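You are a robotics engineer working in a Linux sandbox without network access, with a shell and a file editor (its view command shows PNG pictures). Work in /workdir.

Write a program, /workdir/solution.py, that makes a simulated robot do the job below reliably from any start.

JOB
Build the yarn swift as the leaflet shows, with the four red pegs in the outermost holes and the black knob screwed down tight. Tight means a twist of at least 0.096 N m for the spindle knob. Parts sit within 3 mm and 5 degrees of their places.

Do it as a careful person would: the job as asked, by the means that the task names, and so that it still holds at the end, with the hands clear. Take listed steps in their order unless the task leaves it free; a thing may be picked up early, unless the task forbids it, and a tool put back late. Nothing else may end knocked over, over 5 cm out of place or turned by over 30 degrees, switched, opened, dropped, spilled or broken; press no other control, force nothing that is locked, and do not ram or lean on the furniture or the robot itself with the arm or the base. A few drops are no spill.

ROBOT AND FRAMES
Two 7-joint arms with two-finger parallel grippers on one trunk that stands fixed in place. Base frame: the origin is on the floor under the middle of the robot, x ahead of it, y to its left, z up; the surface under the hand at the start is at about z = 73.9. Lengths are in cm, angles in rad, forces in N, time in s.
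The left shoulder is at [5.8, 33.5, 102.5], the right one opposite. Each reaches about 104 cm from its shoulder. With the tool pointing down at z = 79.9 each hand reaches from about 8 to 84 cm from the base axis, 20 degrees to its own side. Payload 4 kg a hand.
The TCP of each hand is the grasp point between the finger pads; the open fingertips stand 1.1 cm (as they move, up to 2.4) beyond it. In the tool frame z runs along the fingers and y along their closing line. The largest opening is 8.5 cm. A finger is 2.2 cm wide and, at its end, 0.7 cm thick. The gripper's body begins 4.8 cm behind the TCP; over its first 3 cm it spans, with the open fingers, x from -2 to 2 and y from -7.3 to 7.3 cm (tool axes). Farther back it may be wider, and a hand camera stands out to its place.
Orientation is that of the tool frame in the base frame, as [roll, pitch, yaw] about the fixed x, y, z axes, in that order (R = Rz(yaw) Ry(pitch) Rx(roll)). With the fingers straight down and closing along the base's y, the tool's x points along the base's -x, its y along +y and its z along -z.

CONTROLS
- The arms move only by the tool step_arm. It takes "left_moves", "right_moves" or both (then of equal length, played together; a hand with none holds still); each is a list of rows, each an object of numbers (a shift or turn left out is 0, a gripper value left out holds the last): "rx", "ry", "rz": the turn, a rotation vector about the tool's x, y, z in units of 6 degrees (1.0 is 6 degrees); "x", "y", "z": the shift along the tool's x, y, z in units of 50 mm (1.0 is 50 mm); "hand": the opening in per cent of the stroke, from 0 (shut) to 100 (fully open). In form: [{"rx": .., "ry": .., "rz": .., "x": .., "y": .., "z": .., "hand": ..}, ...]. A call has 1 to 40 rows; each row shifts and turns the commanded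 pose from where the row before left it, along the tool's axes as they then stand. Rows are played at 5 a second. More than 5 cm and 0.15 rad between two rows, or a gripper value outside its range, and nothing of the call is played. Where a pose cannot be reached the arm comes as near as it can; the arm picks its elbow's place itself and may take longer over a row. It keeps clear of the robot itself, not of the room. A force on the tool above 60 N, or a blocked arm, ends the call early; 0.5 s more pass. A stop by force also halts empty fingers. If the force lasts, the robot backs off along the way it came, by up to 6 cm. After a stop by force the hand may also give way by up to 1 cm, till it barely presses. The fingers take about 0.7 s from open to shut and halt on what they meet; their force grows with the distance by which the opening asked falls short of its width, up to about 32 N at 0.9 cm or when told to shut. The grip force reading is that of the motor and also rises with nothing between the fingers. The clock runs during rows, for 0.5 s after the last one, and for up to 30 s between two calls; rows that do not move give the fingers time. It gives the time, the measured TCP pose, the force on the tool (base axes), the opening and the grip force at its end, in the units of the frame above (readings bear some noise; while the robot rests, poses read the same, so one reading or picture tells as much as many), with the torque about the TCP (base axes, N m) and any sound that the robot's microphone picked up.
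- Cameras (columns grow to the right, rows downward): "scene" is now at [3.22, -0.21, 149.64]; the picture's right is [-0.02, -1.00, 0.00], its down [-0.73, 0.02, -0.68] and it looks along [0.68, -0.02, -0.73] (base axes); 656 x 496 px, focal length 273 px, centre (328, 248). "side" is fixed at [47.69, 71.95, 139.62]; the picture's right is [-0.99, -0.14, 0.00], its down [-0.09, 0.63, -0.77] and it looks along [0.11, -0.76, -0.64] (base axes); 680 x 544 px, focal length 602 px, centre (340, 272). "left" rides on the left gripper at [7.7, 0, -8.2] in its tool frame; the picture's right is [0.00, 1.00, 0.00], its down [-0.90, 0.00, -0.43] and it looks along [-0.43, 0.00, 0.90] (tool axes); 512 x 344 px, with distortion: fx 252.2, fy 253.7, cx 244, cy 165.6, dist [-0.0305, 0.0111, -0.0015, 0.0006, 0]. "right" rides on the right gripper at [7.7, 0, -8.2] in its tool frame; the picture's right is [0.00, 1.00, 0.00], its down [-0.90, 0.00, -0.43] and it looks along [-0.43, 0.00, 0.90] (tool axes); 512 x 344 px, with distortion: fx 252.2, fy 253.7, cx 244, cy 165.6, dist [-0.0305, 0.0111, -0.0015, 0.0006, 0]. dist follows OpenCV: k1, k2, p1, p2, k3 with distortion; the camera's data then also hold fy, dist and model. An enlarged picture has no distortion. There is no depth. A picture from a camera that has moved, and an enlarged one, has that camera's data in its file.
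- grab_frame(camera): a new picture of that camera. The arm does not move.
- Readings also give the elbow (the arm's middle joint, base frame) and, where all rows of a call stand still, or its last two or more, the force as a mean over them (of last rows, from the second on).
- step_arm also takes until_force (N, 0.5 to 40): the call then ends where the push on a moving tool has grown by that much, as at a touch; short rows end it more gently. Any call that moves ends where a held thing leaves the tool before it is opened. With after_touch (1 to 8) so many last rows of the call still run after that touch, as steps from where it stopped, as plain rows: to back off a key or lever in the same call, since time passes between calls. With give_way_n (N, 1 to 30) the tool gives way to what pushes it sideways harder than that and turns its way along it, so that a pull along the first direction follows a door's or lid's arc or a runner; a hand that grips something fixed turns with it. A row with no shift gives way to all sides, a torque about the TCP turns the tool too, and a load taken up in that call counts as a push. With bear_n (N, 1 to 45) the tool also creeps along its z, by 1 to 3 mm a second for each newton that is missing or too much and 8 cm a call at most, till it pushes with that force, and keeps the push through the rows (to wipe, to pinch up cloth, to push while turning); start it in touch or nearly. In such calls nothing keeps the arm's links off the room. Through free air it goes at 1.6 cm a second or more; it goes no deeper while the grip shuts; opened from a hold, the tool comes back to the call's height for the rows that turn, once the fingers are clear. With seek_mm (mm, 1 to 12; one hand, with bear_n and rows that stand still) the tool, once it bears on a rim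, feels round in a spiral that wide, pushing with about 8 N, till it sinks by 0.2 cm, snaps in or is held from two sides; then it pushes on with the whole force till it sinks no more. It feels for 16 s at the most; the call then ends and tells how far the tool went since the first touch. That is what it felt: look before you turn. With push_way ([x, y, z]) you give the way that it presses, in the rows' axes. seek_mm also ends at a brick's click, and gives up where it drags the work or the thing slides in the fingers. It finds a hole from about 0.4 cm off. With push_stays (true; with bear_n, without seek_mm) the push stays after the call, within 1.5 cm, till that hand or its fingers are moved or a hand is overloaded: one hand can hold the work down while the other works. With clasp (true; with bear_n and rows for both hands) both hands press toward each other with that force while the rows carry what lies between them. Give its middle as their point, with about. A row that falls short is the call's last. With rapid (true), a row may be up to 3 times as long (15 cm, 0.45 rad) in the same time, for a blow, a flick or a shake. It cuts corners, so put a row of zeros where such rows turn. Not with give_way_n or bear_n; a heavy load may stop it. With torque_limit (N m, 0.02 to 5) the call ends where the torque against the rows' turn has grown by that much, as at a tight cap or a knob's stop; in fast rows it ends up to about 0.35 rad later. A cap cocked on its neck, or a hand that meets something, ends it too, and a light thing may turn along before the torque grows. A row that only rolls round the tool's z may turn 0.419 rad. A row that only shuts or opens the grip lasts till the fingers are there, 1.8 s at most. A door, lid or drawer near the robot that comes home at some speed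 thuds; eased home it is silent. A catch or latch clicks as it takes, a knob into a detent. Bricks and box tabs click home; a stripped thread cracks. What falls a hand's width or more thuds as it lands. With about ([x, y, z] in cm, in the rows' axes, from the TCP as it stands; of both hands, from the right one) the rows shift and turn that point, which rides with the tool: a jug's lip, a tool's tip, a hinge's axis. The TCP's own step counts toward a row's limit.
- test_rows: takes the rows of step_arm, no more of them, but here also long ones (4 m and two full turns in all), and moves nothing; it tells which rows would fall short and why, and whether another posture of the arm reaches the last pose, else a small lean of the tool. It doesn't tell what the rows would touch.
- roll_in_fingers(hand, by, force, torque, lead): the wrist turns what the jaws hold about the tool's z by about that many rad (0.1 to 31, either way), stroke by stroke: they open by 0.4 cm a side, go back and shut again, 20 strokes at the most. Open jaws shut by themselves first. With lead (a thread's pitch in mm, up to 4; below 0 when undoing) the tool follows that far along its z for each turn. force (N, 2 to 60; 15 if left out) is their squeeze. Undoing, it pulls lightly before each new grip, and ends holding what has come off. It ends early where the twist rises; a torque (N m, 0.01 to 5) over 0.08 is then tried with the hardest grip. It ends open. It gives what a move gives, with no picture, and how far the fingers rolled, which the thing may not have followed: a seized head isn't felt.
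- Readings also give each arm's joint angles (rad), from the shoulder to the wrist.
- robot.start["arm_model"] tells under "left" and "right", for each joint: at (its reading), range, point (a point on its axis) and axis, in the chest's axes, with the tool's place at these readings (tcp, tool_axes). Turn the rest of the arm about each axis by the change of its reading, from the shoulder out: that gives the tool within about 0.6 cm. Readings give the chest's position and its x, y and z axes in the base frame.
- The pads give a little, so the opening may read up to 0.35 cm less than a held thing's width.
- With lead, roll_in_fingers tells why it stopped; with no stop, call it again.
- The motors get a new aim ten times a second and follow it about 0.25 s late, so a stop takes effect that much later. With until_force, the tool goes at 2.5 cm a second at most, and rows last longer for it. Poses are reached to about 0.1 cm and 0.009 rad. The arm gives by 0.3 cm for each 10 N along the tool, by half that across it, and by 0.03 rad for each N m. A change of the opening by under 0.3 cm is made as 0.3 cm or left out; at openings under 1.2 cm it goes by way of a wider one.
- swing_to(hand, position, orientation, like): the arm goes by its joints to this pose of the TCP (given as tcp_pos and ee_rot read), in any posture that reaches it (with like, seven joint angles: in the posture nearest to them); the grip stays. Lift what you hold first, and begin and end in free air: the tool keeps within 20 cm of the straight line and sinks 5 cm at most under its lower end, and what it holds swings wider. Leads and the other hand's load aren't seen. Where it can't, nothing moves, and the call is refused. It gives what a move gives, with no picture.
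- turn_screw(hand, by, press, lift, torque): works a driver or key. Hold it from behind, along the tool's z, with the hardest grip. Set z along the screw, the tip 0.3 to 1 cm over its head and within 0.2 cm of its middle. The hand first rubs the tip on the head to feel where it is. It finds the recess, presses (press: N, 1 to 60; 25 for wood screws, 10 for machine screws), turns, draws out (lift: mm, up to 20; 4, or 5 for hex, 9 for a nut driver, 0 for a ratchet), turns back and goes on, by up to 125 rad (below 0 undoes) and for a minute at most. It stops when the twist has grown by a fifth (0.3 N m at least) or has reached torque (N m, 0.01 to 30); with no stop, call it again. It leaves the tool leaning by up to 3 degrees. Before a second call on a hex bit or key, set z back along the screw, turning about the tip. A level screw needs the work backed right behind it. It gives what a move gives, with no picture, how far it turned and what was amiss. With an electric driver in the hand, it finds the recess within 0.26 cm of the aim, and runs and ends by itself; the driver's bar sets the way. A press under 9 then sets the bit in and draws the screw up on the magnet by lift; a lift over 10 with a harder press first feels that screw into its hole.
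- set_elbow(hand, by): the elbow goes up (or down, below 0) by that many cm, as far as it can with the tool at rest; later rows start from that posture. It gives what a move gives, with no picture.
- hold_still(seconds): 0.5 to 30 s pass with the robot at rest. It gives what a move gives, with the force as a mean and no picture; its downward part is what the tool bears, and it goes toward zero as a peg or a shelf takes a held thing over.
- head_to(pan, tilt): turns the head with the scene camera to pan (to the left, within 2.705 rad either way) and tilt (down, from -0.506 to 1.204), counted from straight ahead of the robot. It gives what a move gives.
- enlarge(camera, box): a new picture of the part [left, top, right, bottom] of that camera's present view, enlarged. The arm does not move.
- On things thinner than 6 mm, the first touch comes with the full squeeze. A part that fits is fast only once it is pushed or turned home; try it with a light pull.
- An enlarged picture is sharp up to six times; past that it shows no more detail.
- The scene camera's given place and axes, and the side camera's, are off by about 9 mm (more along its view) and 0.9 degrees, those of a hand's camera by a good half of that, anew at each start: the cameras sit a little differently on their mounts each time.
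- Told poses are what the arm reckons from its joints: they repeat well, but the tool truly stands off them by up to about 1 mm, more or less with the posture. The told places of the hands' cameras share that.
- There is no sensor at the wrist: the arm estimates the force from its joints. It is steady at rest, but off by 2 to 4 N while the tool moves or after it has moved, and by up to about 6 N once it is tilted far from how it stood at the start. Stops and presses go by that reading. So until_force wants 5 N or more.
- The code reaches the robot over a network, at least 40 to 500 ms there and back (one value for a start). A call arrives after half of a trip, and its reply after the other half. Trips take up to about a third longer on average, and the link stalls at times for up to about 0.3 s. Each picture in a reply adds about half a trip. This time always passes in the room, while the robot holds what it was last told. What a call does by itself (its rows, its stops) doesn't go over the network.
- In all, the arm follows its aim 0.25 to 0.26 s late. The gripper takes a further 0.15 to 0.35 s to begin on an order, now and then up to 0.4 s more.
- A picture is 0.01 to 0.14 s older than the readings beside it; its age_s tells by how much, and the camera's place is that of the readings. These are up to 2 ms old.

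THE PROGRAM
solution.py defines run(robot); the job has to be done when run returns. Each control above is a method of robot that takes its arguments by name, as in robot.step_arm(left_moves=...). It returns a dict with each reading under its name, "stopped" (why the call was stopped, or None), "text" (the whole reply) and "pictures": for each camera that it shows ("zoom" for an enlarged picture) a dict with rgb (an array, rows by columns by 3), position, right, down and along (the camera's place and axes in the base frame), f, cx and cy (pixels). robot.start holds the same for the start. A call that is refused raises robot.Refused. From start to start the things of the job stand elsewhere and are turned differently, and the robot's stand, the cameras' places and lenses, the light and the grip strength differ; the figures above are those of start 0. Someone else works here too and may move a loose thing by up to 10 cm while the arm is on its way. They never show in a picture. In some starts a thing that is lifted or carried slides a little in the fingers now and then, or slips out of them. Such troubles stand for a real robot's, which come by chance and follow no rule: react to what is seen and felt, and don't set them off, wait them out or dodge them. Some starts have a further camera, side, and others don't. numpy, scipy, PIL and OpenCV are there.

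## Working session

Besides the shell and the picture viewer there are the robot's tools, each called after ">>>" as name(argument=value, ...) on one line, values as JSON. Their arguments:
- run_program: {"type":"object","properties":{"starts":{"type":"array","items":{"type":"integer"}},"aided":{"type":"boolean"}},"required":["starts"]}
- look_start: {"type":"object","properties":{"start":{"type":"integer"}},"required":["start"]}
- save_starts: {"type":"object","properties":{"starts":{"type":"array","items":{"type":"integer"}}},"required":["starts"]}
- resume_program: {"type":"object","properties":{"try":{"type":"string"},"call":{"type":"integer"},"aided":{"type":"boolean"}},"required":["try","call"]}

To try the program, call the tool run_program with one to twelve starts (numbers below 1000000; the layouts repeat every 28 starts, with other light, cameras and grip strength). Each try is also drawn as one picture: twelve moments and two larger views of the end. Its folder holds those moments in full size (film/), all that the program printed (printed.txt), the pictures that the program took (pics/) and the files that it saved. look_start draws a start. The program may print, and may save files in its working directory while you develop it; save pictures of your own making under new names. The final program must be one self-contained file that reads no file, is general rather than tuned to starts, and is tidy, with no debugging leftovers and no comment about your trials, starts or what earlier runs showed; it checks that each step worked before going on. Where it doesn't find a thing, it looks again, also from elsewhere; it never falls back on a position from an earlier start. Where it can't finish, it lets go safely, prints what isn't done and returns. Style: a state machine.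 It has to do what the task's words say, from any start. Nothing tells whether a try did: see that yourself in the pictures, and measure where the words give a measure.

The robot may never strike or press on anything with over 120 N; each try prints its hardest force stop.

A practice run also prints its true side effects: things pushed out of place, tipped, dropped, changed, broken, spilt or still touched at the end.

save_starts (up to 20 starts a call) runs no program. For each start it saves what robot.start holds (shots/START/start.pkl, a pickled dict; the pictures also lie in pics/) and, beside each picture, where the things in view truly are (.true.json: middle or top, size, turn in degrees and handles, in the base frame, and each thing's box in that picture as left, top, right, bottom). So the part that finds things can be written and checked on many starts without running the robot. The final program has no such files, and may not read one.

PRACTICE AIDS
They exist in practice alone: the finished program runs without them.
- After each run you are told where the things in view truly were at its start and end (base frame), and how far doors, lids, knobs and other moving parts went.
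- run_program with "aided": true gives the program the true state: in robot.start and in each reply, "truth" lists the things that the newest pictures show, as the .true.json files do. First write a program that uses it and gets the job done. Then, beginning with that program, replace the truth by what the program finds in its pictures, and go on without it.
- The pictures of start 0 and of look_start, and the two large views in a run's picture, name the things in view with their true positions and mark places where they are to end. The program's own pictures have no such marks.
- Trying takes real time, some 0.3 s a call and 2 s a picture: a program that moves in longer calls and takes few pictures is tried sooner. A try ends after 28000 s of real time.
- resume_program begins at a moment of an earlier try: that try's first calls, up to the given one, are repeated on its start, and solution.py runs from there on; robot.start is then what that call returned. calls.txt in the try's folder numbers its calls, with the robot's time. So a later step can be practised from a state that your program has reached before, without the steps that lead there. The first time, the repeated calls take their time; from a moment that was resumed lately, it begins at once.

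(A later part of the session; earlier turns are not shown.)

```bash
cd /workdir && cat src/e_find.py src/f_arm.py src/g_plan.py
```

```text
# ---------------------------------------------------------------- the work place

CELL = 0.25  # cm a pixel in views from above
RIM_HEIGHT, RIM_WIDTH, TRAY_FLOOR = 0.45, 0.9, 0.6
BEHIND_TRAY = 15  # the hands keep within this of the tray's far side, clear of the leaflet

# Log of red over green, of blue over green and of brightness, each against the mat's: middle and spread.
COLOURS = {
    "mat": ((0, 0, 0), (0.08, 0.09, 0.5)),
    "foot": ((0.38, -0.18, 0.65), (0.17, 0.2, 0.35)),
    "pale": ((0.38, -0.16, 0.7), (0.17, 0.2, 0.35)),
    "dark": ((0.42, 0.0, 0.0), (0.2, 0.2, 0.35)),
    "collar": ((0.12, 0.22, 0.9), (0.14, 0.2, 0.4)),
    "knob": ((0.15, 0.24, -0.3), (0.14, 0.15, 0.7)),
    "peg": ((1.3, 0, -0.2), (0.42, 9, 0.9)),
}


def tones(rgb):
    logs = np.log(rgb + 6)
    return np.stack([logs[..., 0] - logs[..., 1], logs[..., 2] - logs[..., 1], np.log(rgb.mean(-1) + 6)], -1)


def likeness(against_mat, kind):
    middle, spread = COLOURS[kind]
    return np.exp(-0.5 * length((against_mat - middle) / spread) ** 2).astype(np.float32)


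def plan_grid(centre, heading, half, cell=CELL):
    """Places on a level rectangle, as a picture whose columns run along `heading`."""
    along, across = np.meshgrid(*[cell * np.arange(-int(size / cell), int(size / cell) + 1) for size in half],
                                indexing="ij")
    return centre + along[..., None] * level(heading) + across[..., None] * level(heading + np.pi / 2)


class Tray:
    """The green mat: its middle, the heading of its short side and its half sizes."""

    def __init__(self, view, height):
        grid = plan_grid((65, 0, height), 0, (40, 70))
        seen = tones(view.sample(view.project(grid)))
        red, blue = seen[..., 0], seen[..., 1]
        green = (red < 0.08) & (blue > -0.5) & (blue < -0.08) & (red + blue < -0.16)
        for _ in range(2):
            green = cv2.morphologyEx(green.astype(np.uint8), cv2.MORPH_OPEN, np.ones((3, 3)))
            count, labels, stats, _ = cv2.connectedComponentsWithStats(green)
            if count < 2:
                raise Setback("the tray is not in sight")
            mat = labels == 1 + stats[1:, cv2.CC_STAT_AREA].argmax()
            green = likeness(seen - np.median(seen[mat], axis=0), "mat") > 0.15
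        corners = cv2.boxPoints(cv2.minAreaRect(grid[mat][:, :2].astype(np.float32)))
        short, long = sorted(np.diff(corners[:3], axis=0), key=length)
        self.centre = np.r_[corners.mean(0), height]
        self.heading = nearest(bearing(short), 0, np.pi)
        self.half = np.array([length(short), length(long)]) / 2
        if not (11 < self.half[0] < 19 and 33 < self.half[1] < 48):
            raise Setback("the tray is not in sight")

    def grid(self, beyond, cell=CELL):
        return plan_grid(self.centre, self.heading, self.half + beyond, cell)

    def margin(self, points):
        """How far inside the rim the points lie."""
        return (self.half - abs((points - self.centre) @ turn(UP * self.heading))[..., :2]).min(-1)

    def floor(self, points):
        """The height of the mat, the rim or the table under the points."""
        margin = self.margin(points)
        return self.centre[2] + np.where(margin > 0, 0, np.where(margin > -RIM_WIDTH, RIM_HEIGHT, -TRAY_FLOOR))


class Obstacles:
    """The tray and things on it, as upright columns to keep clear of."""

    def __init__(self, tray, things):
        rows = np.array([column for thing in things for column in thing.columns()]).reshape(-1, 6)
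        self.tray, self.starts, self.runs = tray, rows[:, :2], rows[:, 2:4] - rows[:, :2]
        self.radii, self.tops = rows[:, 4], rows[:, 5]

    def beside(self, points):
        """How far each point lies outside each column, seen from above."""
        offsets = points[:, None, :2] - self.starts
        shares = np.clip((offsets * self.runs).sum(2) / np.maximum(length(self.runs) ** 2, 1e-9), 0, 1)
        return length(offsets - shares[..., None] * self.runs) - self.radii

    def room(self, points):
        """The least gap between the points and the columns, with some allowance for sideways errors."""
        behind = self.tray.half[0] + BEHIND_TRAY - ((points - self.tray.centre) @ level(self.tray.heading)).max()
        return np.maximum(self.beside(points) - 0.25, points[:, 2:] - self.tops).min(initial=behind)

    def ground(self, points, margin=0.0):
        """The height of the highest thing under each point, or within `margin` of it."""
        return np.maximum(self.tray.floor(points), ((self.beside(points) < margin) * self.tops).max(1, initial=0))

    def rise(self, points, margin):
        """How far the points have to go up to clear everything by `margin`."""
        return max(0.0, (self.ground(points, margin) + margin - points[:, 2]).max())


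# ---------------------------------------------------------------- finding things

SURE = 0.6  # the share of a part's outline that has to show

# Length, width and height of the patch that each thing makes.
PATCHES = {"foot": (14, 14, 2), "pale": (42, 3.2, 1.5), "dark": (42, 3.2, 1.5),
           "collar": (3.2, 3.2, 1), "knob": (3.2, 3.2, 1.7), "peg": (7, 1.6, 0.9)}
LOOK_ALIKES = {"peg": "peg", "knob": "dark"}


def patches(kind, view, tray, known, count):
    """Middles and headings of the likeliest patches of the kind's colour and size, apart from known things."""
    long, wide, height = PATCHES[kind]
    mat = tray.grid(-2, 2.0).reshape(-1, 3)
    mat = mat[view.shows(mat, known)]
    if len(mat) < 10:
        return []
    image = likeness(tones(view.rgb) - np.median(tones(view.sample(view.project(mat)[None]))[0], axis=0), kind)
    for part in known:
        for corners in (part.world(solid.corners) for solid in part.solids):
            if LOOK_ALIKES.get(kind) == part.kind and view.depth(corners).min() > 3:
                cv2.fillConvexPoly(image, cv2.convexHull(view.project(corners).round().astype(np.int32)), 0)
    grid = tray.grid(15) + UP * height
    above = view.sample(view.project(grid), np.pad(image[1:-1, 1:-1], 1))
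    offsets = plan_grid(np.zeros(3), tray.heading, [long / 2 + 1.75] * 2)
    headings = np.arange(0, np.pi, wide / long / 2) if long > wide else np.zeros(1)
    scores = []
    for heading in headings:
        along, across = abs(offsets @ level(heading)), abs(offsets @ level(heading + np.pi / 2))
        outside = np.hypot(np.maximum(along - (long - wide) / 2, 0), across) - wide / 2
        inner, outer = outside < -0.2, (outside > 0.4) & (outside < 1.5)
        scores.append(cv2.filter2D(above, -1, (inner / inner.sum() - outer / outer.sum()).astype(np.float32)))
    score, way = np.max(scores, axis=0), np.argmax(scores, axis=0)
    found = []
    while len(found) < count and score.max() > 0.12:
        peak = np.unravel_index(score.argmax(), score.shape)
        found.append((grid[peak], headings[way[peak]]))
        along, across = (abs((grid - grid[peak]) @ level(found[-1][1] + quarter)) for quarter in (0, np.pi / 2))
        score[(along < 0.7 * long) & (across < wide)] = 0
    return found


def attitudes(kind, heading):
    """The ways in which a kind of thing may rest, the usual one first: its axes and the height of its middle."""
    def tipped(towards, angle=90):
        return turn(UP * towards) @ turn([0, angle * DEG, 0])

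    if kind == "collar":
        return [(np.eye(3), COLLAR_HEIGHT / 2)] + [(tipped(step * 30 * DEG), 1.63) for step in range(6)]
    if kind == "knob":
        return ([(tipped(0, angle), KNOB_HEIGHT / 2) for angle in (0, 180)]
                + [(tipped(step * 30 * DEG, 82), 1.5) for step in range(12)])
    if kind == "peg":
        return [(np.eye(3), PEG_HEIGHT / 2 + 0.1), (tipped(heading), 0.88), (tipped(heading + np.pi), 0.88)]
    return [(np.eye(3), SPINDLE_TOP / 2)] if kind == "foot" else [(tipped(heading, 0), BAR_HEIGHT / 2)]


def settle(part, views, shift, hidden_by, height=0.3):
    """Fits a part that rests somewhere near where it is thought to be."""
    spread = (shift, shift, height)
    if isinstance(part, Bar):
        tilt = np.array([3 * height, 3 * height, 3 * shift]) * DEG
        return fit(part, views, spread, tilt, part.pose[:3, :3], hidden_by=hidden_by)
    if abs(part.axis[2]) > 0.99:
        return fit(part, views, spread, hidden_by=hidden_by)
    return fit(part, views, spread, (0, 5 * DEG, 10 * DEG), turn(UP * bearing(part.axis)), hidden_by=hidden_by)


def fit_whole_bar(bar, view, shift, axes):
    """Fits a bar that may be a hole or more out of place along its length."""
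    step = (HOLE_PLACES[1] - HOLE_PLACES[0]) * bar.pose[:3, 0]
    bar = fit(bar, [view], shift, [1.2 * DEG] * 3, axes)
    others = [fit(bar.moved(side * step), [view], [0.4] * 3, [0.5 * DEG] * 3) for side in (-1, 1)]
    return max([bar, *others], key=lambda part: part.quality)


def identify(kind, patch, view, tray, scale, known):
    """The best fitting part at a patch, resting on the first surface along that line of sight."""
    spot, heading = patch
    ground = Obstacles(tray, [thing for thing in known if thing.kind in ("foot", "pale", "dark")]).ground
    best = None
    for axes, height in attitudes(kind, heading):
        part = new_part(kind, pose(axes=axes), scale)
        seen_at = PATCHES[kind][2] if kind == "foot" else height * scale
        for base in sorted({*ground(line(spot, view.on_plane(view.project(spot), spot[2] + 10), 1.0))}):
            middle = view.on_plane(view.project(spot), base + seen_at)
            if abs(ground(middle[None], 0.5)[0] - base) < 1.1:
                there = part.moved(middle + UP * (height * scale - seen_at) - part.middle)
                there = settle(there, [view], 0.7, known, 1.2 if isinstance(part, Bar) else 0.4)
                there.quality -= 0.06 * (not there.upright)
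                best = there if best is None or there.quality > best.quality else best
        if best and best.quality > 0.72:
            break
    return best


def search(camera, whole, kind, tray, scale, known, doubted=()):
    """A thing of this kind that the camera sees apart from the known ones, or None."""
    found = patches(kind, whole, tray, known, 3)
    for patch in sorted(found, key=lambda patch: any(length((patch[0] - spot)[:2]) < 3 for spot in doubted)):
        long, wide, _ = PATCHES[kind]
        ends = patch[0] + np.outer((-1, 1), level(patch[1])) * (long - wide) / 2
        view = camera.look(np.vstack([around(end, wide / 2 + 1.5) for end in ends]))
        part = identify(kind, patch, view, tray, scale, known)
        if part and part.quality > SURE - 0.05:
            return part
    return None


# ---------------------------------------------------------------- the arms

class Stance(NamedTuple):
    """A pose of the tool with its fingers closing along a level line."""
    place: np.ndarray
    heading: float
    lean: float

    @property
    def tool(self):
        return pose(self.place, tool_axes(self.heading, self.lean))

    def shifted(self, by):
        return self._replace(place=self.place + by)

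    def at_least(self, height):
        return self.shifted(UP * max(0, height - self.place[2]))

    def way_to(self, goal, step, swing):
        turned = np.hypot(goal.heading - self.heading, goal.lean - self.lean)
        count = int(max(length(goal.place - self.place) / step, turned / swing)) + 1
        return [Stance(*(a + (b - a) * k / count for a, b in zip(self, goal))) for k in range(1, count + 1)]


class Arm:
    """One arm with its camera; `load` is the part that it holds, posed in the tool's frame."""
    REACH, HAND_LENGTH, ROLL = 71.0, 31.0, 130 * DEG

    def __init__(self, robot, side):
        self.robot, self.side, self.sign = robot, side, 1 if side == "left" else -1
        self.shoulder = np.array([6.0, 33.3 * self.sign, 102.5])
        self.rest = Stance(np.array([30.0, 55.0 * self.sign, 105.0]), np.pi + self.sign * 20 * DEG, 0.0)
        self.camera, self.mount, self.load = Camera(robot, side), None, None
        self.read(robot.start)

    def read(self, reply):
        place, angles, self.opening, joints = (np.array(reply[f"{self.side}_{name}"], float)
                                               for name in ("tcp_pos", "ee_rot", "width", "joint angles"))
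        self.tool = pose(place, Rotation.from_euler("xyz", angles).as_matrix())
        heading = nearest(bearing(self.tool[:3, 1]) - np.pi / 2, self.inward(place) - self.sign * joints[6])
        self.stance = Stance(place, heading, np.arcsin(self.tool[:3, 2] @ level(heading)))
        self.mount = seen_from(self.tool, self.camera.told) if self.mount is None else self.mount
        self.camera.told = self.tool @ self.mount
        self.camera.hidden_by = [Fingers(self.tool, self.opening)]
        return reply

    @property
    def held(self):
        return self.load.at(self.tool @ self.load.pose)

    def span(self, point):
        return length((point - self.shoulder)[..., :2])

    def inward(self, point):
        """The heading at which the wrist's roll is in the middle of its range."""
        return bearing(point - self.shoulder) + np.pi

    def standing(self, place, heading, lean):
        return Stance(place, nearest(heading, self.inward(place)), lean)

    def stretch(self, stance):
        return length(stance.place - self.HAND_LENGTH * stance.tool[:3, 2] - self.shoulder)

    def reaches(self, stance, rise=8.0):
        return (abs(stance.heading - self.inward(stance.place)) < self.ROLL
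                and self.stretch(stance) > 28 and self.stretch(stance.shifted(UP * rise)) < self.REACH)

    def rows(self, stances, step, swing):
        rows, tool = [], self.tool
        for start, end in zip((self.stance, *stances), stances):
            for stance in start.way_to(end, step, swing):
                change, tool = seen_from(tool, stance.tool), stance.tool
                values = np.r_[change[:3, 3] / 5, turn_vector(change[:3, :3]) / (6 * DEG)]
                rows.append(dict(zip(("x", "y", "z", "rx", "ry", "rz"), values.tolist())))
        return rows

    def can_pass(self, *stances):
        reply = self.robot.test_rows(**{f"{self.side}_moves": self.rows(stances, 12, 0.5)[:40]})
        return "every row is in reach" in reply["text"]

    def play(self, rows, **options):
        return self.read(self.robot.step_arm(**{f"{self.side}_moves": rows}, **options))["stopped"]

    def move(self, *stances, step=3.0, touch=None):
        """Goes through the stances in straight lines; with `touch` (N) it may stop short at a contact."""
        rows = self.rows(stances, step, 0.13)
        for first in range(0, len(rows), 40):
            stopped = self.play(rows[first:first + 40], **({"until_force": touch} if touch else {}))
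            self.check_load()
            if stopped and touch:
                return
            if stopped:
                raise Setback(f"the {self.side} arm was stopped: {stopped}")
        if length(self.stance.place - stances[-1].place) > 1.2:
            raise Setback(f"the {self.side} arm fell short")

    def grip(self, opening):
        self.play([{"hand": 100 * opening / 8.5}])

    def holds(self):
        return abs(self.opening - GRIPS[self.load.kind][1] * self.load.scale) < 0.5

    def check_load(self):
        if self.load and not self.holds():
            raise Setback(f"the {self.load.kind} is not in the hand")

    def wait(self, seconds):
        self.read(self.robot.hold_still(seconds=seconds))


# ---------------------------------------------------------------- planning

LEANS = np.array([0, -8, -15, -22, -28, -34]) * DEG
TIPPING_LEANS = np.arange(-55, 36, 5) * DEG  # for a part that has to be tipped over on the way


def opening_for(part):
    return GRIPS[part.kind][1] * part.scale + 1.5


def tipping(axis, heading):
    """The angle by which an axis leans from the upright toward the heading."""
    return np.arctan2(axis @ level(heading), axis[2])


class Planner:
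    """Chooses how an arm takes a part and how it sets it down, among obstacles."""

    def __init__(self, obstacles, part):
        self.obstacles, self.part = obstacles, part
        self.hand = gripper_skin(opening_for(part))

    def strain(self, arm, stance, coming_from):
        """The cost of a stance; infinite where it is out of reach or the open hand has no room."""
        if not (arm.reaches(stance) and -56 * DEG < stance.lean < 37 * DEG):
            return np.inf
        room = self.obstacles.room(carried(stance.tool, self.hand))
        easy_lean = -15 * DEG if self.part.kind == "peg" else 0
        return np.inf if room < 0.05 else (
            ((stance.lean - easy_lean) / (20 * DEG)) ** 2 + 3 * max(0, 1.2 - room) ** 2
            + ((stance.heading - arm.inward(stance.place)) / (90 * DEG)) ** 2
            + 0.5 * min(abs(stance.heading - coming_from), 0.5))

    def grasp(self, arm, heading, lean, goal):
        """The stance that takes the part with the fingertips clear of the ground here and at the goal."""
        part, axes = self.part, tool_axes(heading, lean)
        height, width, bite = np.array(GRIPS[part.kind]) * part.scale
        aside = BAR_GRIP * np.sign(part.pose[:3, 0] @ level(heading)) if isinstance(part, Bar) else 0
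        point = carried(part.pose, (aside, 0, height))
        pads = point + np.outer((-0.5, 0.5), axes[:, 1]) * opening_for(part)
        depth = point[2] - max(part.shape[:, 2].min(), *self.obstacles.tray.floor(pads)) - 0.2
        if depth < 0.1 + 0.45 * abs(np.sin(2 * lean)):
            return None
        bite = min(bite, (depth - PAD * abs(np.sin(lean))) / np.cos(lean))
        if goal.upright and not part.upright:
            last_lean = min(abs(lean + tipping(part.axis, heading)), 1.0)
            bite = min(bite, (height - 0.2 - PAD * np.sin(last_lean)) / np.cos(last_lean))
        return arm.standing(point + axes[:, 2] * (bite - fingertip(width)), heading, lean)

    @staticmethod
    def placing(arm, load, goal, heading):
        """The stance near this heading in which the load comes to stand as the goal does."""
        lean = nearest(np.arctan2(-load.axis[0], -load.axis[2]) - tipping(goal.axis, heading), 0)
        if isinstance(load, Bar):
            held = load.at(pose(axes=tool_axes(heading, lean)) @ load.pose)
            heading += nearest(goal.heading - held.heading, 0, np.pi)
        return arm.standing(goal.place - tool_axes(heading, lean) @ load.place, heading, lean)

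    def placings(self, arm, load, goal, coming_from):
        """The possible placings with their costs, the best first."""
        stances = (self.placing(arm, load, goal, heading) for heading in goal.headings())
        costs = ((self.strain(arm, stance, coming_from), stance) for stance in stances)
        return sorted((entry for entry in costs if entry[0] < np.inf), key=lambda entry: entry[0])

    def transfers(self, arms, goal):
        """The possible ways to bring the part to the goal, as (cost, arm, grasp, placing), the best first."""
        found = []
        tipped = abs(self.part.axis[2] - goal.axis[2]) > 0.3
        for arm, lean in itertools.product(arms, TIPPING_LEANS if tipped else LEANS):
            grasps = filter(None, (self.grasp(arm, heading, lean, goal) for heading in self.part.headings()))
            costs = [(self.strain(arm, grasp, arm.stance.heading), grasp) for grasp in grasps]
            for cost, grasp in sorted(costs, key=lambda entry: entry[0])[:2]:
                if cost < np.inf:
                    load = self.part.at(seen_from(grasp.tool, self.part.pose))
                    cost += 0.5 * (length(arm.stance.place - grasp.place) > 20)
                    found += [(cost + more, arm, grasp, placing)
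                              for more, placing in self.placings(arm, load, goal, grasp.heading)[:1]]
        return sorted(found, key=lambda entry: entry[0])


def free_spots(tray, things, radius, cell):
    """Places on the mat with this much room round them."""
    spots = tray.grid(-radius, cell).reshape(-1, 3)
    return spots[Obstacles(tray, things).beside(spots).min(1) > radius]


def best_cross(arms, tray, spot, scale, things):
    """The cost and heading of the best way for the pale arm to lie on a spindle at this spot."""
    loose = [thing for thing in things if thing.kind not in ("foot", "collar", "pale")]
    beside_pale = Obstacles(tray, loose).beside
    beside_dark = Obstacles(tray, [thing for thing in loose if thing.kind != "dark"]).beside
    pegs = np.array([thing.place for thing in things if thing.kind == "peg"])
    pegger = min(arms, key=lambda arm: arm.span(pegs).sum())
    costs = {}
    for heading in np.arange(0, np.pi, 5 * DEG):
        ways = level(heading), level(heading + np.pi / 2)
        ends = np.array([[spot - way * scale * BAR_LENGTH / 2, spot + way * scale * BAR_LENGTH / 2] for way in ways])
        gaps = np.array([beside(line(*pair, 1.0)).min() for beside, pair in zip((beside_pale, beside_dark), ends)])
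        holes = spot + (ends.reshape(4, 3) - spot) * 2 * HOLE_PLACES[-1] / BAR_LENGTH
        costs[heading] = (25 * np.sum(np.maximum(0, 5.5 - gaps) ** 2) + 1000 * (gaps.min() < 2.2)
                          + np.sum(np.maximum(0, pegger.span(holes) - 72) ** 2)
                          + np.sum(np.maximum(0, -tray.margin(holes)) ** 2))
    return min(zip(costs.values(), costs))


def best_spot(arms, tray, foot, things):
    """Where the foot should stand, so that every part can be brought there and the knob screwed from above."""
    def cost(spot):
        if min(arm.span(spot) for arm in arms) > 67:
            return np.inf
        spans = [min(max(arm.span(spot), arm.span(thing.place)) for arm in arms)
                 for thing in things if thing.kind in ("collar", "knob", "dark")]
        moving = length((spot - foot.place)[:2])
        return (best_cross(arms, tray, spot, foot.scale, things)[0] + np.sum(np.maximum(0, np.array(spans) - 72) ** 2)
                + (moving > 0) * (250 + 5 * moving))

    return min([foot.place, *free_spots(tray, things, FOOT_RADIUS * foot.scale + 1.2, 1.5)], key=cost)
```

```bash
cd /workdir && cat src/h_job.py
```

```text
# ---------------------------------------------------------------- the job

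class Seat(NamedTuple):
    """Where a part goes: on which part, where in that part's frame, and how far in from the first touch."""
    base: str
    place: tuple
    depth: float


def on_spindle(height):
    return Seat("foot", (0, 0, height), SPINDLE_TOP - height)


def in_hole(bar, side):
    return Seat(bar, (side * HOLE_PLACES[-1], 0, BAR_HEIGHT - TENON), TENON)


SEATS = {  # in the leaflet's order
    "collar": on_spindle(FOOT_HEIGHT),
    "pale": on_spindle(FOOT_HEIGHT + COLLAR_HEIGHT),
    "dark": on_spindle(FOOT_HEIGHT + COLLAR_HEIGHT),
    "knob": on_spindle(SPINDLE_TOP - 0.5),
    "peg 1": in_hole("pale", -1), "peg 2": in_hole("pale", 1),
    "peg 3": in_hole("dark", -1), "peg 4": in_hole("dark", 1),
}
NAMES = ("foot", *SEATS)
MAT_HEIGHT = 74.5  # a first guess, until the hand cameras have measured it
KNOB_TORQUE, THREAD_PITCH, THREAD_LENGTH = 0.15, 1.25, 0.8
MOST_SETBACKS = 12


class State(enum.Enum):
    CALIBRATE, SURVEY, CHOOSE, FETCH, PLACE, VERIFY, TIGHTEN, INSPECT, RECOVER, END = range(10)


class Builder:
    """The state machine: each state is the method of its name, which returns the next state."""

    def __init__(self, robot):
        self.robot, self.head = robot, Camera(robot, "scene")
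        self.arms = [Arm(robot, "left"), Arm(robot, "right")]
        self.tray, self.scale, self.calibrated = None, 1.0, False
        self.parts, self.stands = {}, []  # what lies or stands about, as last seen
        self.doubted = []  # places at which a close look found nothing
        self.seated, self.tight, self.cross_heading = set(), False, 0.0
        self.arm, self.name = self.arms[0], "foot"  # the hand at work and its part
        self.spot = None  # that part's goal on the mat, if it is not to go on its seat yet

    def run(self):
        state, setbacks = State.CALIBRATE, 0
        while state is not State.END and setbacks <= MOST_SETBACKS:
            try:
                state = getattr(self, state.name.lower())()
            except (Setback, self.robot.Refused) as trouble:
                print(f"{state.name.lower()}: {trouble}")
                state, setbacks = State.RECOVER, setbacks + 1
        self.stand_down()
        undone = [f"seating the {name}" for name in SEATS if name not in self.seated]
        undone += [] if self.tight else ["tightening the knob"]
        print("Not done: " + ", ".join(undone) if undone else "The yarn swift is built.")

    # ------------------------------------------------------------ states

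    def calibrate(self):
        """Measures the cameras' errors, the kit's scale and the mat's height on the two arms of the kit."""
        self.rest()
        self.robot.head_to(pan=0.0, tilt=0.85)
        self.head.error, self.scale = np.eye(4), 1.0
        whole = self.head.look()
        self.tray = Tray(whole, MAT_HEIGHT)
        rough = [bar.at(pose(whole.on_plane(whole.project(bar.place), MAT_HEIGHT), turn(UP * bar.heading)))
                 for bar in self.bars_from_afar(whole)]
        bars = [self.calibrate_arm(arm, bar) for arm, bar in zip(self.arms, rough)]
        self.scale, height = np.mean([(bar.scale, bar.place[2]) for bar in bars], axis=0)
        self.rest()
        whole = self.head.look()
        calibrate_head(whole, self.bars_from_afar(whole), bars)
        self.tray = Tray(whole, height)
        self.parts = {bar.kind: new_part(bar.kind, bar.pose, self.scale) for bar in bars}
        self.calibrated = True
        return State.SURVEY

    def survey(self):
        """Looks for the parts that are missing: with the head, then with the hands from above the tray."""
        self.rest()
        self.look_for_missing(self.head)
        across = self.tray.half[1] * level(self.tray.heading + np.pi / 2)
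        for arm, side in itertools.product(self.arms, (0.15, 0.75)):
            if self.missing() and self.aim(arm, self.tray.centre + arm.sign * side * across, 0, -25 * DEG, 38):
                self.look_for_missing(arm.camera)
        if self.missing():
            raise Setback("not found: " + ", ".join(self.missing()))
        self.stands = self.stands or [new_part("stand", part.pose, self.scale) for part in self.parts.values()
                                      if part.kind == "peg" and part.upright]
        return State.CHOOSE

    def choose(self):
        """Settles the next step, in the leaflet's order."""
        if self.missing():
            return State.SURVEY
        foot, self.spot = self.parts["foot"], None
        if not self.seated:
            spot = best_spot(self.arms, self.tray, foot, self.things("foot"))
            if length(spot - foot.place) > 1:
                self.name, self.spot = "foot", foot.at(pose(spot))
                return State.FETCH
        waiting = [name for name in SEATS if name not in self.seated]
        if "knob" in self.seated and not self.tight:
            return State.TIGHTEN
        if not waiting:
            return State.INSPECT
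        self.name = waiting[0]
        if self.name == "pale":
            self.cross_heading = best_cross(self.arms, self.tray, foot.place, self.scale, self.things())[1]
        if self.parts[self.name].kind == "peg":
            self.pair_peg_and_hole(waiting)
        if not self.transfers(self.name, self.goal()):
            self.spot = self.stopover()
        return State.FETCH

    def fetch(self):
        """Goes over the part, looks until it is seen to keep still, and takes it."""
        for _ in range(6):
            before = self.parts[self.name]
            self.arm, grasp = self.best_grasp()
            if abs(self.arm.opening - opening_for(before)) > 0.3:
                self.arm.grip(opening_for(before))
            self.travel(self.arm, grasp.shifted(UP * 7))
            part = self.sight()
            heading = min(part.headings(), key=lambda heading: abs(nearest(heading - grasp.heading, 0)))
            if length(part.middle - before.middle) < 0.3 and abs(nearest(heading - grasp.heading, 0)) < 0.2:
                break
        else:
            raise Setback(f"the {self.name} does not keep still")
        arm = self.arm
        grasp = self.planner(self.name).grasp(arm, heading, grasp.lean, self.goal()) or grasp
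        arm.move(grasp.at_least(arm.stance.place[2] - 1), grasp, step=0.5, touch=12)
        if length(arm.stance.place - grasp.place) > 0.5:
            raise Setback(f"the hand met something above the {self.name}")
        arm.grip(0)
        arm.load = part.at(seen_from(grasp.tool, self.parts.pop(self.name).pose))
        arm.check_load()
        return State.PLACE

    def place(self):
        """Carries the load to its goal, sets it in or down, and lets go."""
        arm, tried = self.arm, []
        if self.spot:
            stance = self.best_placing(tried)
            self.travel(arm, stance)
            arm.move(stance, step=0.5, touch=8)
        else:
            while not self.insert(self.best_placing(tried)):
                tried.append(arm.stance.heading)
                if len(tried) == 3:
                    raise Setback(f"the {self.name} does not go in")
        self.let_go(arm)
        return State.VERIFY

    def verify(self):
        """Rises off the part and looks whether it sits where it should."""
        self.travel(self.arm, self.arm.stance.shifted(UP * 7))
        if self.spot:
            self.sight()
        elif self.is_seated(self.arm.camera):
            self.seated.add(self.name)
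        else:
            self.sight()
            raise Setback(f"the {self.name} is not seated")
        return State.CHOOSE

    def tighten(self):
        """Screws the knob down until the twist rises, and looks whether it went down."""
        self.name, self.spot = "knob", None
        self.arm = arm = min(self.arms, key=lambda arm: arm.span(self.goal().place))
        self.rest(but=arm)
        arm.grip(opening_for(self.goal()))
        heading = arm.inward(self.goal().place)
        self.travel(arm, self.planner("knob").grasp(arm, heading, 0, self.goal()).shifted(UP * 5))
        start = self.knob_height()
        grasp = self.planner("knob").grasp(arm, heading, 0, self.goal())
        arm.move(grasp.at_least(arm.stance.place[2] - 1), grasp, step=0.5, touch=12)
        for _ in range(5):
            stopped = arm.read(self.robot.roll_in_fingers(hand=arm.side, by=31, force=15, torque=KNOB_TORQUE,
                                                          lead=THREAD_PITCH))["stopped"]
            if stopped:
                break
        self.travel(arm, grasp.shifted(UP * 5))
        if start - self.knob_height() < THREAD_LENGTH / 2 or "twist" not in (stopped or ""):
            raise Setback("the knob is not tight")
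        self.tight = True
        return State.CHOOSE

    def inspect(self):
        """With the hands clear, looks whether the pegs still stand in their holes."""
        self.rest()
        for self.name in [name for name in SEATS if self.parts[name].kind == "peg"]:
            peg = self.parts[self.name]
            if settle(peg, [self.head.look(peg.shape)], 0.6, self.things(self.name)).quality > SURE:
                continue
            self.seated.remove(self.name)
            self.arm, grasp = self.best_grasp()
            self.travel(self.arm, grasp.shifted(UP * 3))
            self.verify()
            self.rest()
        return State.END

    def recover(self):
        """After a setback: sets a load down, or notes its loss, and begins anew from what is seen."""
        arm = self.arm
        arm.wait(1.5)
        if arm.load and arm.holds():
            self.spot = next((spot for spot in self.spots(arm.held, arm.held.place) if self.placings(spot)), None)
            return State.PLACE if self.spot else State.END
        if arm.load:
            over_seat = not self.spot and length((arm.held.place - self.goal().place)[:2]) < 1.5
            self.let_go(arm)
            if over_seat:
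                return State.VERIFY
            del self.parts[self.name]
        return State.CHOOSE if self.calibrated else State.CALIBRATE

    def stand_down(self):
        """Sets down whatever is still held and takes the hands clear."""
        try:
            if self.arm.load and self.arm.holds():
                self.arm.move(self.arm.stance.shifted(UP * (self.tray.centre[2] - self.arm.held.shape[:, 2].min())),
                              step=0.5, touch=8)
            if self.arm.load:
                self.let_go(self.arm)
            self.rest()
        except (Setback, self.robot.Refused) as trouble:
            print(f"The hands may not be clear: {trouble}")

    # ------------------------------------------------------------ what is known

    def missing(self):
        return [name for name in NAMES if name not in self.parts]

    def things(self, but=None):
        return [part for name, part in self.parts.items() if name != but] + self.stands

    def goal(self, name=None):
        """The part at work, posed where it is to go."""
        if self.spot:
            return self.spot
        name = name or self.name
        seat, heading = SEATS[name], self.cross_heading + (name == "dark") * np.pi / 2
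        return new_part(name.split()[0], pose(self.parts[seat.base].world(seat.place), turn(UP * heading)), self.scale)

    # ------------------------------------------------------------ choosing

    def planner(self, name):
        return Planner(Obstacles(self.tray, self.things(name)), self.parts.get(name) or self.arm.load)

    def transfers(self, name, goal):
        return self.planner(name).transfers(self.arms, goal)

    def placings(self, goal):
        return self.planner(self.name).placings(self.arm, self.arm.load, goal, self.arm.stance.heading)

    def best_grasp(self):
        for _, arm, grasp, placing in self.transfers(self.name, self.goal())[:8]:
            self.rest(but=arm)
            if arm.can_pass(grasp.shifted(UP * 7), grasp, placing.shifted(UP * 6), placing):
                return arm, grasp
        raise Setback(f"no hand can take the {self.name} where it is to go")

    def best_placing(self, tried):
        """The best stance for setting the load down, if possible with a heading that was not yet tried."""
        stances = [stance for _, stance in self.placings(self.goal())]
        for stance in sorted(stances, key=lambda stance: sum(abs(stance.heading - old) < 0.6 for old in tried))[:8]:
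            if self.arm.can_pass(stance.shifted(UP * 6), stance):
                return stance
        raise Setback(f"the hand cannot set the {self.name} down")

    def pair_peg_and_hole(self, waiting):
        """Takes the farthest hole first, so that the hand never reaches over a peg, and the easiest peg for it."""
        arm = min(self.arms, key=lambda arm: arm.span(self.parts[waiting[0]].place))
        self.name = max(waiting, key=lambda name: arm.span(self.goal(name).place))
        costs = {name: [way[0] for way in self.transfers(name, self.goal())] + [np.inf] for name in waiting}
        peg = min(waiting, key=lambda name: costs[name][0])
        self.parts[self.name], self.parts[peg] = self.parts[peg], self.parts[self.name]

    def spots(self, part, near):
        """The part as it might rest on free places of the mat, the nearest places first."""
        things = self.things(self.name)
        places = free_spots(self.tray, things, FOOT_RADIUS + 0.5 if part.kind == "foot" else 4.5, 3.0)
        if isinstance(part, Bar):
            ways = [(turn(UP * (self.tray.heading + np.pi / 2)), BAR_HEIGHT / 2)]
        else:
            ways = [way for heading in np.arange(0, np.pi, 45 * DEG) for way in attitudes(part.kind, heading)]
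            ways = ways[:14] if part.kind != "peg" else ways
        for place in sorted(places, key=lambda place: length(place - near))[:12]:
            for axes, height in ways:
                spot = part.at(pose(place + (UP * height - axes[:, 2] * part.height / 2) * self.scale, axes))
                if Obstacles(self.tray, things).beside(spot.shape).min() > 1 and self.tray.margin(spot.shape).min() > 0.5:
                    yield spot

    def stopover(self):
        """A place and attitude on the mat by way of which the part can be brought to its seat."""
        part, goal = self.parts[self.name], self.goal()
        obstacles = Obstacles(self.tray, self.things(self.name))
        for spot in self.spots(part, (part.place + goal.place) / 2):
            if Planner(obstacles, spot).transfers(self.arms, goal) and self.transfers(self.name, spot):
                return spot
        raise Setback(f"there is no way to bring the {self.name} to its seat")

    # ------------------------------------------------------------ moving

    def travel(self, arm, goal):
        """Goes up, across and down, no higher than things on the way require; stays clear above the goal."""
        hand = np.vstack([gripper_skin(arm.opening)] + ([arm.load.shape] if arm.load else []))
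        margin = 1.2 if isinstance(arm.load, Turned) else 2.2
        obstacles = Obstacles(self.tray, self.things()) if self.calibrated else None

        def clear_height(stance):
            rise = obstacles.rise(carried(stance.tool, hand), margin) if obstacles else 0
            return stance.place[2] + rise if rise else 0

        height = max(map(clear_height, [arm.stance, *arm.stance.way_to(goal, 1.5, 0.07)]))
        for stance in (arm.stance.at_least(height), goal.at_least(height), goal.at_least(clear_height(goal))):
            if length(np.subtract(stance.tool, arm.tool)).max() > 0.1:
                arm.move(stance, step=2.5 if arm.load else 4.0)

    def rest(self, but=None):
        for arm in self.arms:
            if arm is not but and length(arm.stance.place - arm.rest.place) > 3:
                arm.move(arm.stance.at_least((self.tray.centre[2] if self.tray else MAT_HEIGHT) + 19))
                arm.move(arm.rest, step=4.0)

    def let_go(self, arm):
        self.parts[self.name], arm.load = arm.held, None
        arm.grip(opening_for(self.parts[self.name]) - 0.4)

    def aim(self, arm, point, swing, lean, distance):
        """Points the hand's camera at a point from well above all parts; False if the arm cannot."""
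        heading = arm.inward(point) + swing
        place = point - tool_axes(heading, lean) @ carried(arm.mount, UP * distance)
        stance = arm.standing(place, heading, lean).at_least(self.tray.centre[2] + (19 if self.seated else 13))
        self.rest(but=arm)
        if not (arm.reaches(stance, 0) and arm.can_pass(stance)):
            return False
        arm.move(stance, step=4.0)
        return True

    def insert(self, stance):
        """Lines the load up over its seat by sight and lowers it in; False if it stands on the rim instead."""
        arm, depth = self.arm, SEATS[self.name].depth * self.scale

        def at_depth(entered):
            return Planner.placing(arm, arm.load, self.goal(), stance.heading).shifted(UP * (depth - entered))

        self.travel(arm, at_depth(-1.2).shifted(3.5 * level(stance.heading)))
        self.measure()
        self.travel(arm, at_depth(-1.2))
        for _ in range(4):
            arm.move(at_depth(-1.0), at_depth(-0.4), step=0.5)
            self.measure()
            if length((at_depth(0).place - arm.stance.place)[:2]) < 0.1:
                break
        arm.move(at_depth(-0.2), at_depth(min(0.6, depth)), step=0.3, touch=8)
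        self.measure()
        if at_depth(0.25).place[2] < arm.stance.place[2]:
            arm.move(arm.stance.shifted(UP * 1.5), step=0.5)
            return False
        lowest = arm.stance._replace(place=np.r_[arm.stance.place[:2],
                                                 at_depth(0.9 if arm.load.kind == "peg" else depth).place[2]])
        for _ in range(3):
            if arm.stance.place[2] - lowest.place[2] > 0.15:
                arm.move(lowest, step=0.5, touch=8)
        return True

    # ------------------------------------------------------------ looking

    def bars_from_afar(self, whole):
        """The two bars as they fit the uncalibrated head's pictures, from left to right."""
        bars = []
        for kind in ("pale", "dark"):
            for middle, heading in patches(kind, whole, self.tray, [], 3):
                bar = Bar(kind, pose(middle - UP * PATCHES[kind][2], turn(UP * heading)), self.scale)
                view = self.head.look(bar.shape)
                bar = fit_whole_bar(bar, view, (0.7, 0.7, 2.5), view.frame[:3, :3])
                if bar.quality > SURE:
                    bars.append(bar)
                    break
            else:
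                raise Setback(f"the {kind} arm is not in sight")
        return sorted(bars, key=lambda bar: -bar.place[1])

    def calibrate_arm(self, arm, rough):
        """Looks at a bar from several sides, which gives the camera's error and the bar's place and scale."""
        arm.camera.error = np.eye(4)
        self.aim(arm, rough.middle, nearest(rough.heading + np.pi / 2 - arm.inward(rough.middle), 0, np.pi),
                 -20 * DEG, 38)
        view = arm.camera.look()
        first = fit_whole_bar(rough, view, (0.8, 1.5, 1.3), rough.pose[:3, :3])
        if first.quality < SURE:
            raise Setback(f"the {rough.kind} arm is not where it was")
        seen = [Edges(first, view, ()).match(0.06)]
        bar = first = first.at(pose(first.place, turn(UP * first.heading)))
        end = min(Bar.holes[[1, 4]], key=lambda hole: abs(arm.span(bar.world(hole)) - 45))
        for point, swing, lean in ((end, 0, -35), (end, -100, 0), (end, 0, 12), (end, 100, 0), (end * 0, 0, -15)):
            if self.aim(arm, bar.world(point), swing * DEG, lean * DEG, 23):
                view = arm.camera.look(around(bar.world(point), 5))
                sighting = fit(bar, [view], (0.8, 0.8, 1), np.array([0.7, 0.7, 1.5]) * DEG, about=bar.world(point))
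                if sighting.quality > SURE:
                    seen.append(Edges(sighting, view, ()).match(0.06))
                    bar = calibrate_hand(arm.camera, seen, first)
        if len(seen) < 5 or bar.quality < 0.7:
            raise Setback(f"the {arm.side} camera's views of the {bar.kind} arm do not agree")
        return bar

    def look_for_missing(self, camera):
        whole = camera.look()
        for name in self.missing():
            part = search(camera, whole, name.split()[0], self.tray, self.scale, self.things(), self.doubted)
            if part:
                self.parts[name] = part

    def sight(self):
        """Measures the part at work from where the hand stands, and follows it if it was moved."""
        camera, others = self.arm.camera, self.things(self.name)
        part = self.parts.pop(self.name)
        views = [camera.look(), camera.look(np.vstack([part.world(part.focus), around(part.middle, 3)]))]
        seen = settle(part, views, 0.6, others, 0.5)
        if seen.quality < SURE:
            seen = search(camera, views[0], part.kind, self.tray, self.scale, others)
        if not seen:
            self.doubted.append(part.middle)
            raise Setback(f"the {self.name} is not where it was")
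        self.parts[self.name] = seen
        return seen

    def measure(self):
        """Measures the load and the part that it is to go on, in the same pictures."""
        arm, held = self.arm, self.arm.held
        views = [arm.camera.look(), arm.camera.look(np.vstack([held.world(held.focus), around(self.mouth(), 2)]))]
        for play in (1, 3):
            seen = fit(held, views, (0.25 * play, 0.1, 0.3 * play), np.array([0.5, 4 * play, 0.7]) * DEG,
                       arm.tool[:3, :3], arm.stance.place, self.things())
            if seen.quality > SURE:
                arm.load = seen.at(seen_from(arm.tool, seen.pose))
                return self.measure_base(views, seen)
        raise Setback(f"the {self.name} is not seen in the hand")

    def mouth(self):
        return self.goal().place + UP * SEATS[self.name].depth * self.scale

    def measure_base(self, views, part):
        """Measures what the part at work goes on; what is seated follows the foot and the turning cross."""
        base = SEATS[self.name].base
        for name in [base] + ["pale"] * (self.name == "dark"):
            old, others = self.parts[name], [part] + [thing for thing in self.things(self.name) if thing is not self.parts[name]]
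            for play in (1, 6):
                if name == "foot":
                    new = fit(old, views, (0.4 * play, 0.4 * play, 0.25), hidden_by=others)
                else:
                    new = fit(old, views, [0.3] * 3, np.array([1, 1.2, 2.5 * play]) * DEG, old.pose[:3, :3], None, others)
                if new.quality > SURE:
                    break
            else:
                raise Setback(f"the {name} is not seen clearly")
            spin = 0 if name == "foot" else nearest(new.heading - old.heading, 0)
            for other in self.seated:
                self.parts[other] = self.parts[other].moved((new.place - old.place) * (name == "foot"),
                                                            turn(UP * spin), old.place)
            self.parts[name] = new
            if "pale" in self.seated:
                self.cross_heading = self.parts["pale"].heading

    def is_seated(self, camera):
        goal = self.goal()
        views = [camera.look(), camera.look(np.vstack([goal.world(goal.focus), around(self.mouth(), 2)]))]
        self.measure_base(views, goal)
        goal = self.goal()
        seen = settle(goal, views, 0.3, self.things(self.name), 0.4)
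        if seen.quality > SURE:
            self.parts[self.name] = seen
        miss = seen.place - goal.place
        return seen.quality > SURE and length(miss[:2]) < 0.35 and abs(miss[2]) < 0.4

    def knob_height(self):
        """Measures the knob on the spindle: how high it stands over the foot."""
        knob, camera = self.parts["knob"], self.arm.camera
        views = [camera.look(), camera.look(around(knob.middle, 3))]
        self.measure_base(views, knob)
        seen = settle(self.parts["knob"], views, 0.2, self.things("knob"), 0.6)
        if seen.quality < SURE:
            self.seated.remove("knob")
            del self.parts["knob"]
            raise Setback("the knob is not on the spindle")
        foot = self.parts["foot"]
        self.parts["knob"] = seen.at(pose(np.r_[foot.place[:2], seen.place[2]]))
        return seen.place[2] - foot.place[2]


def run(robot):
    Builder(robot).run()
```

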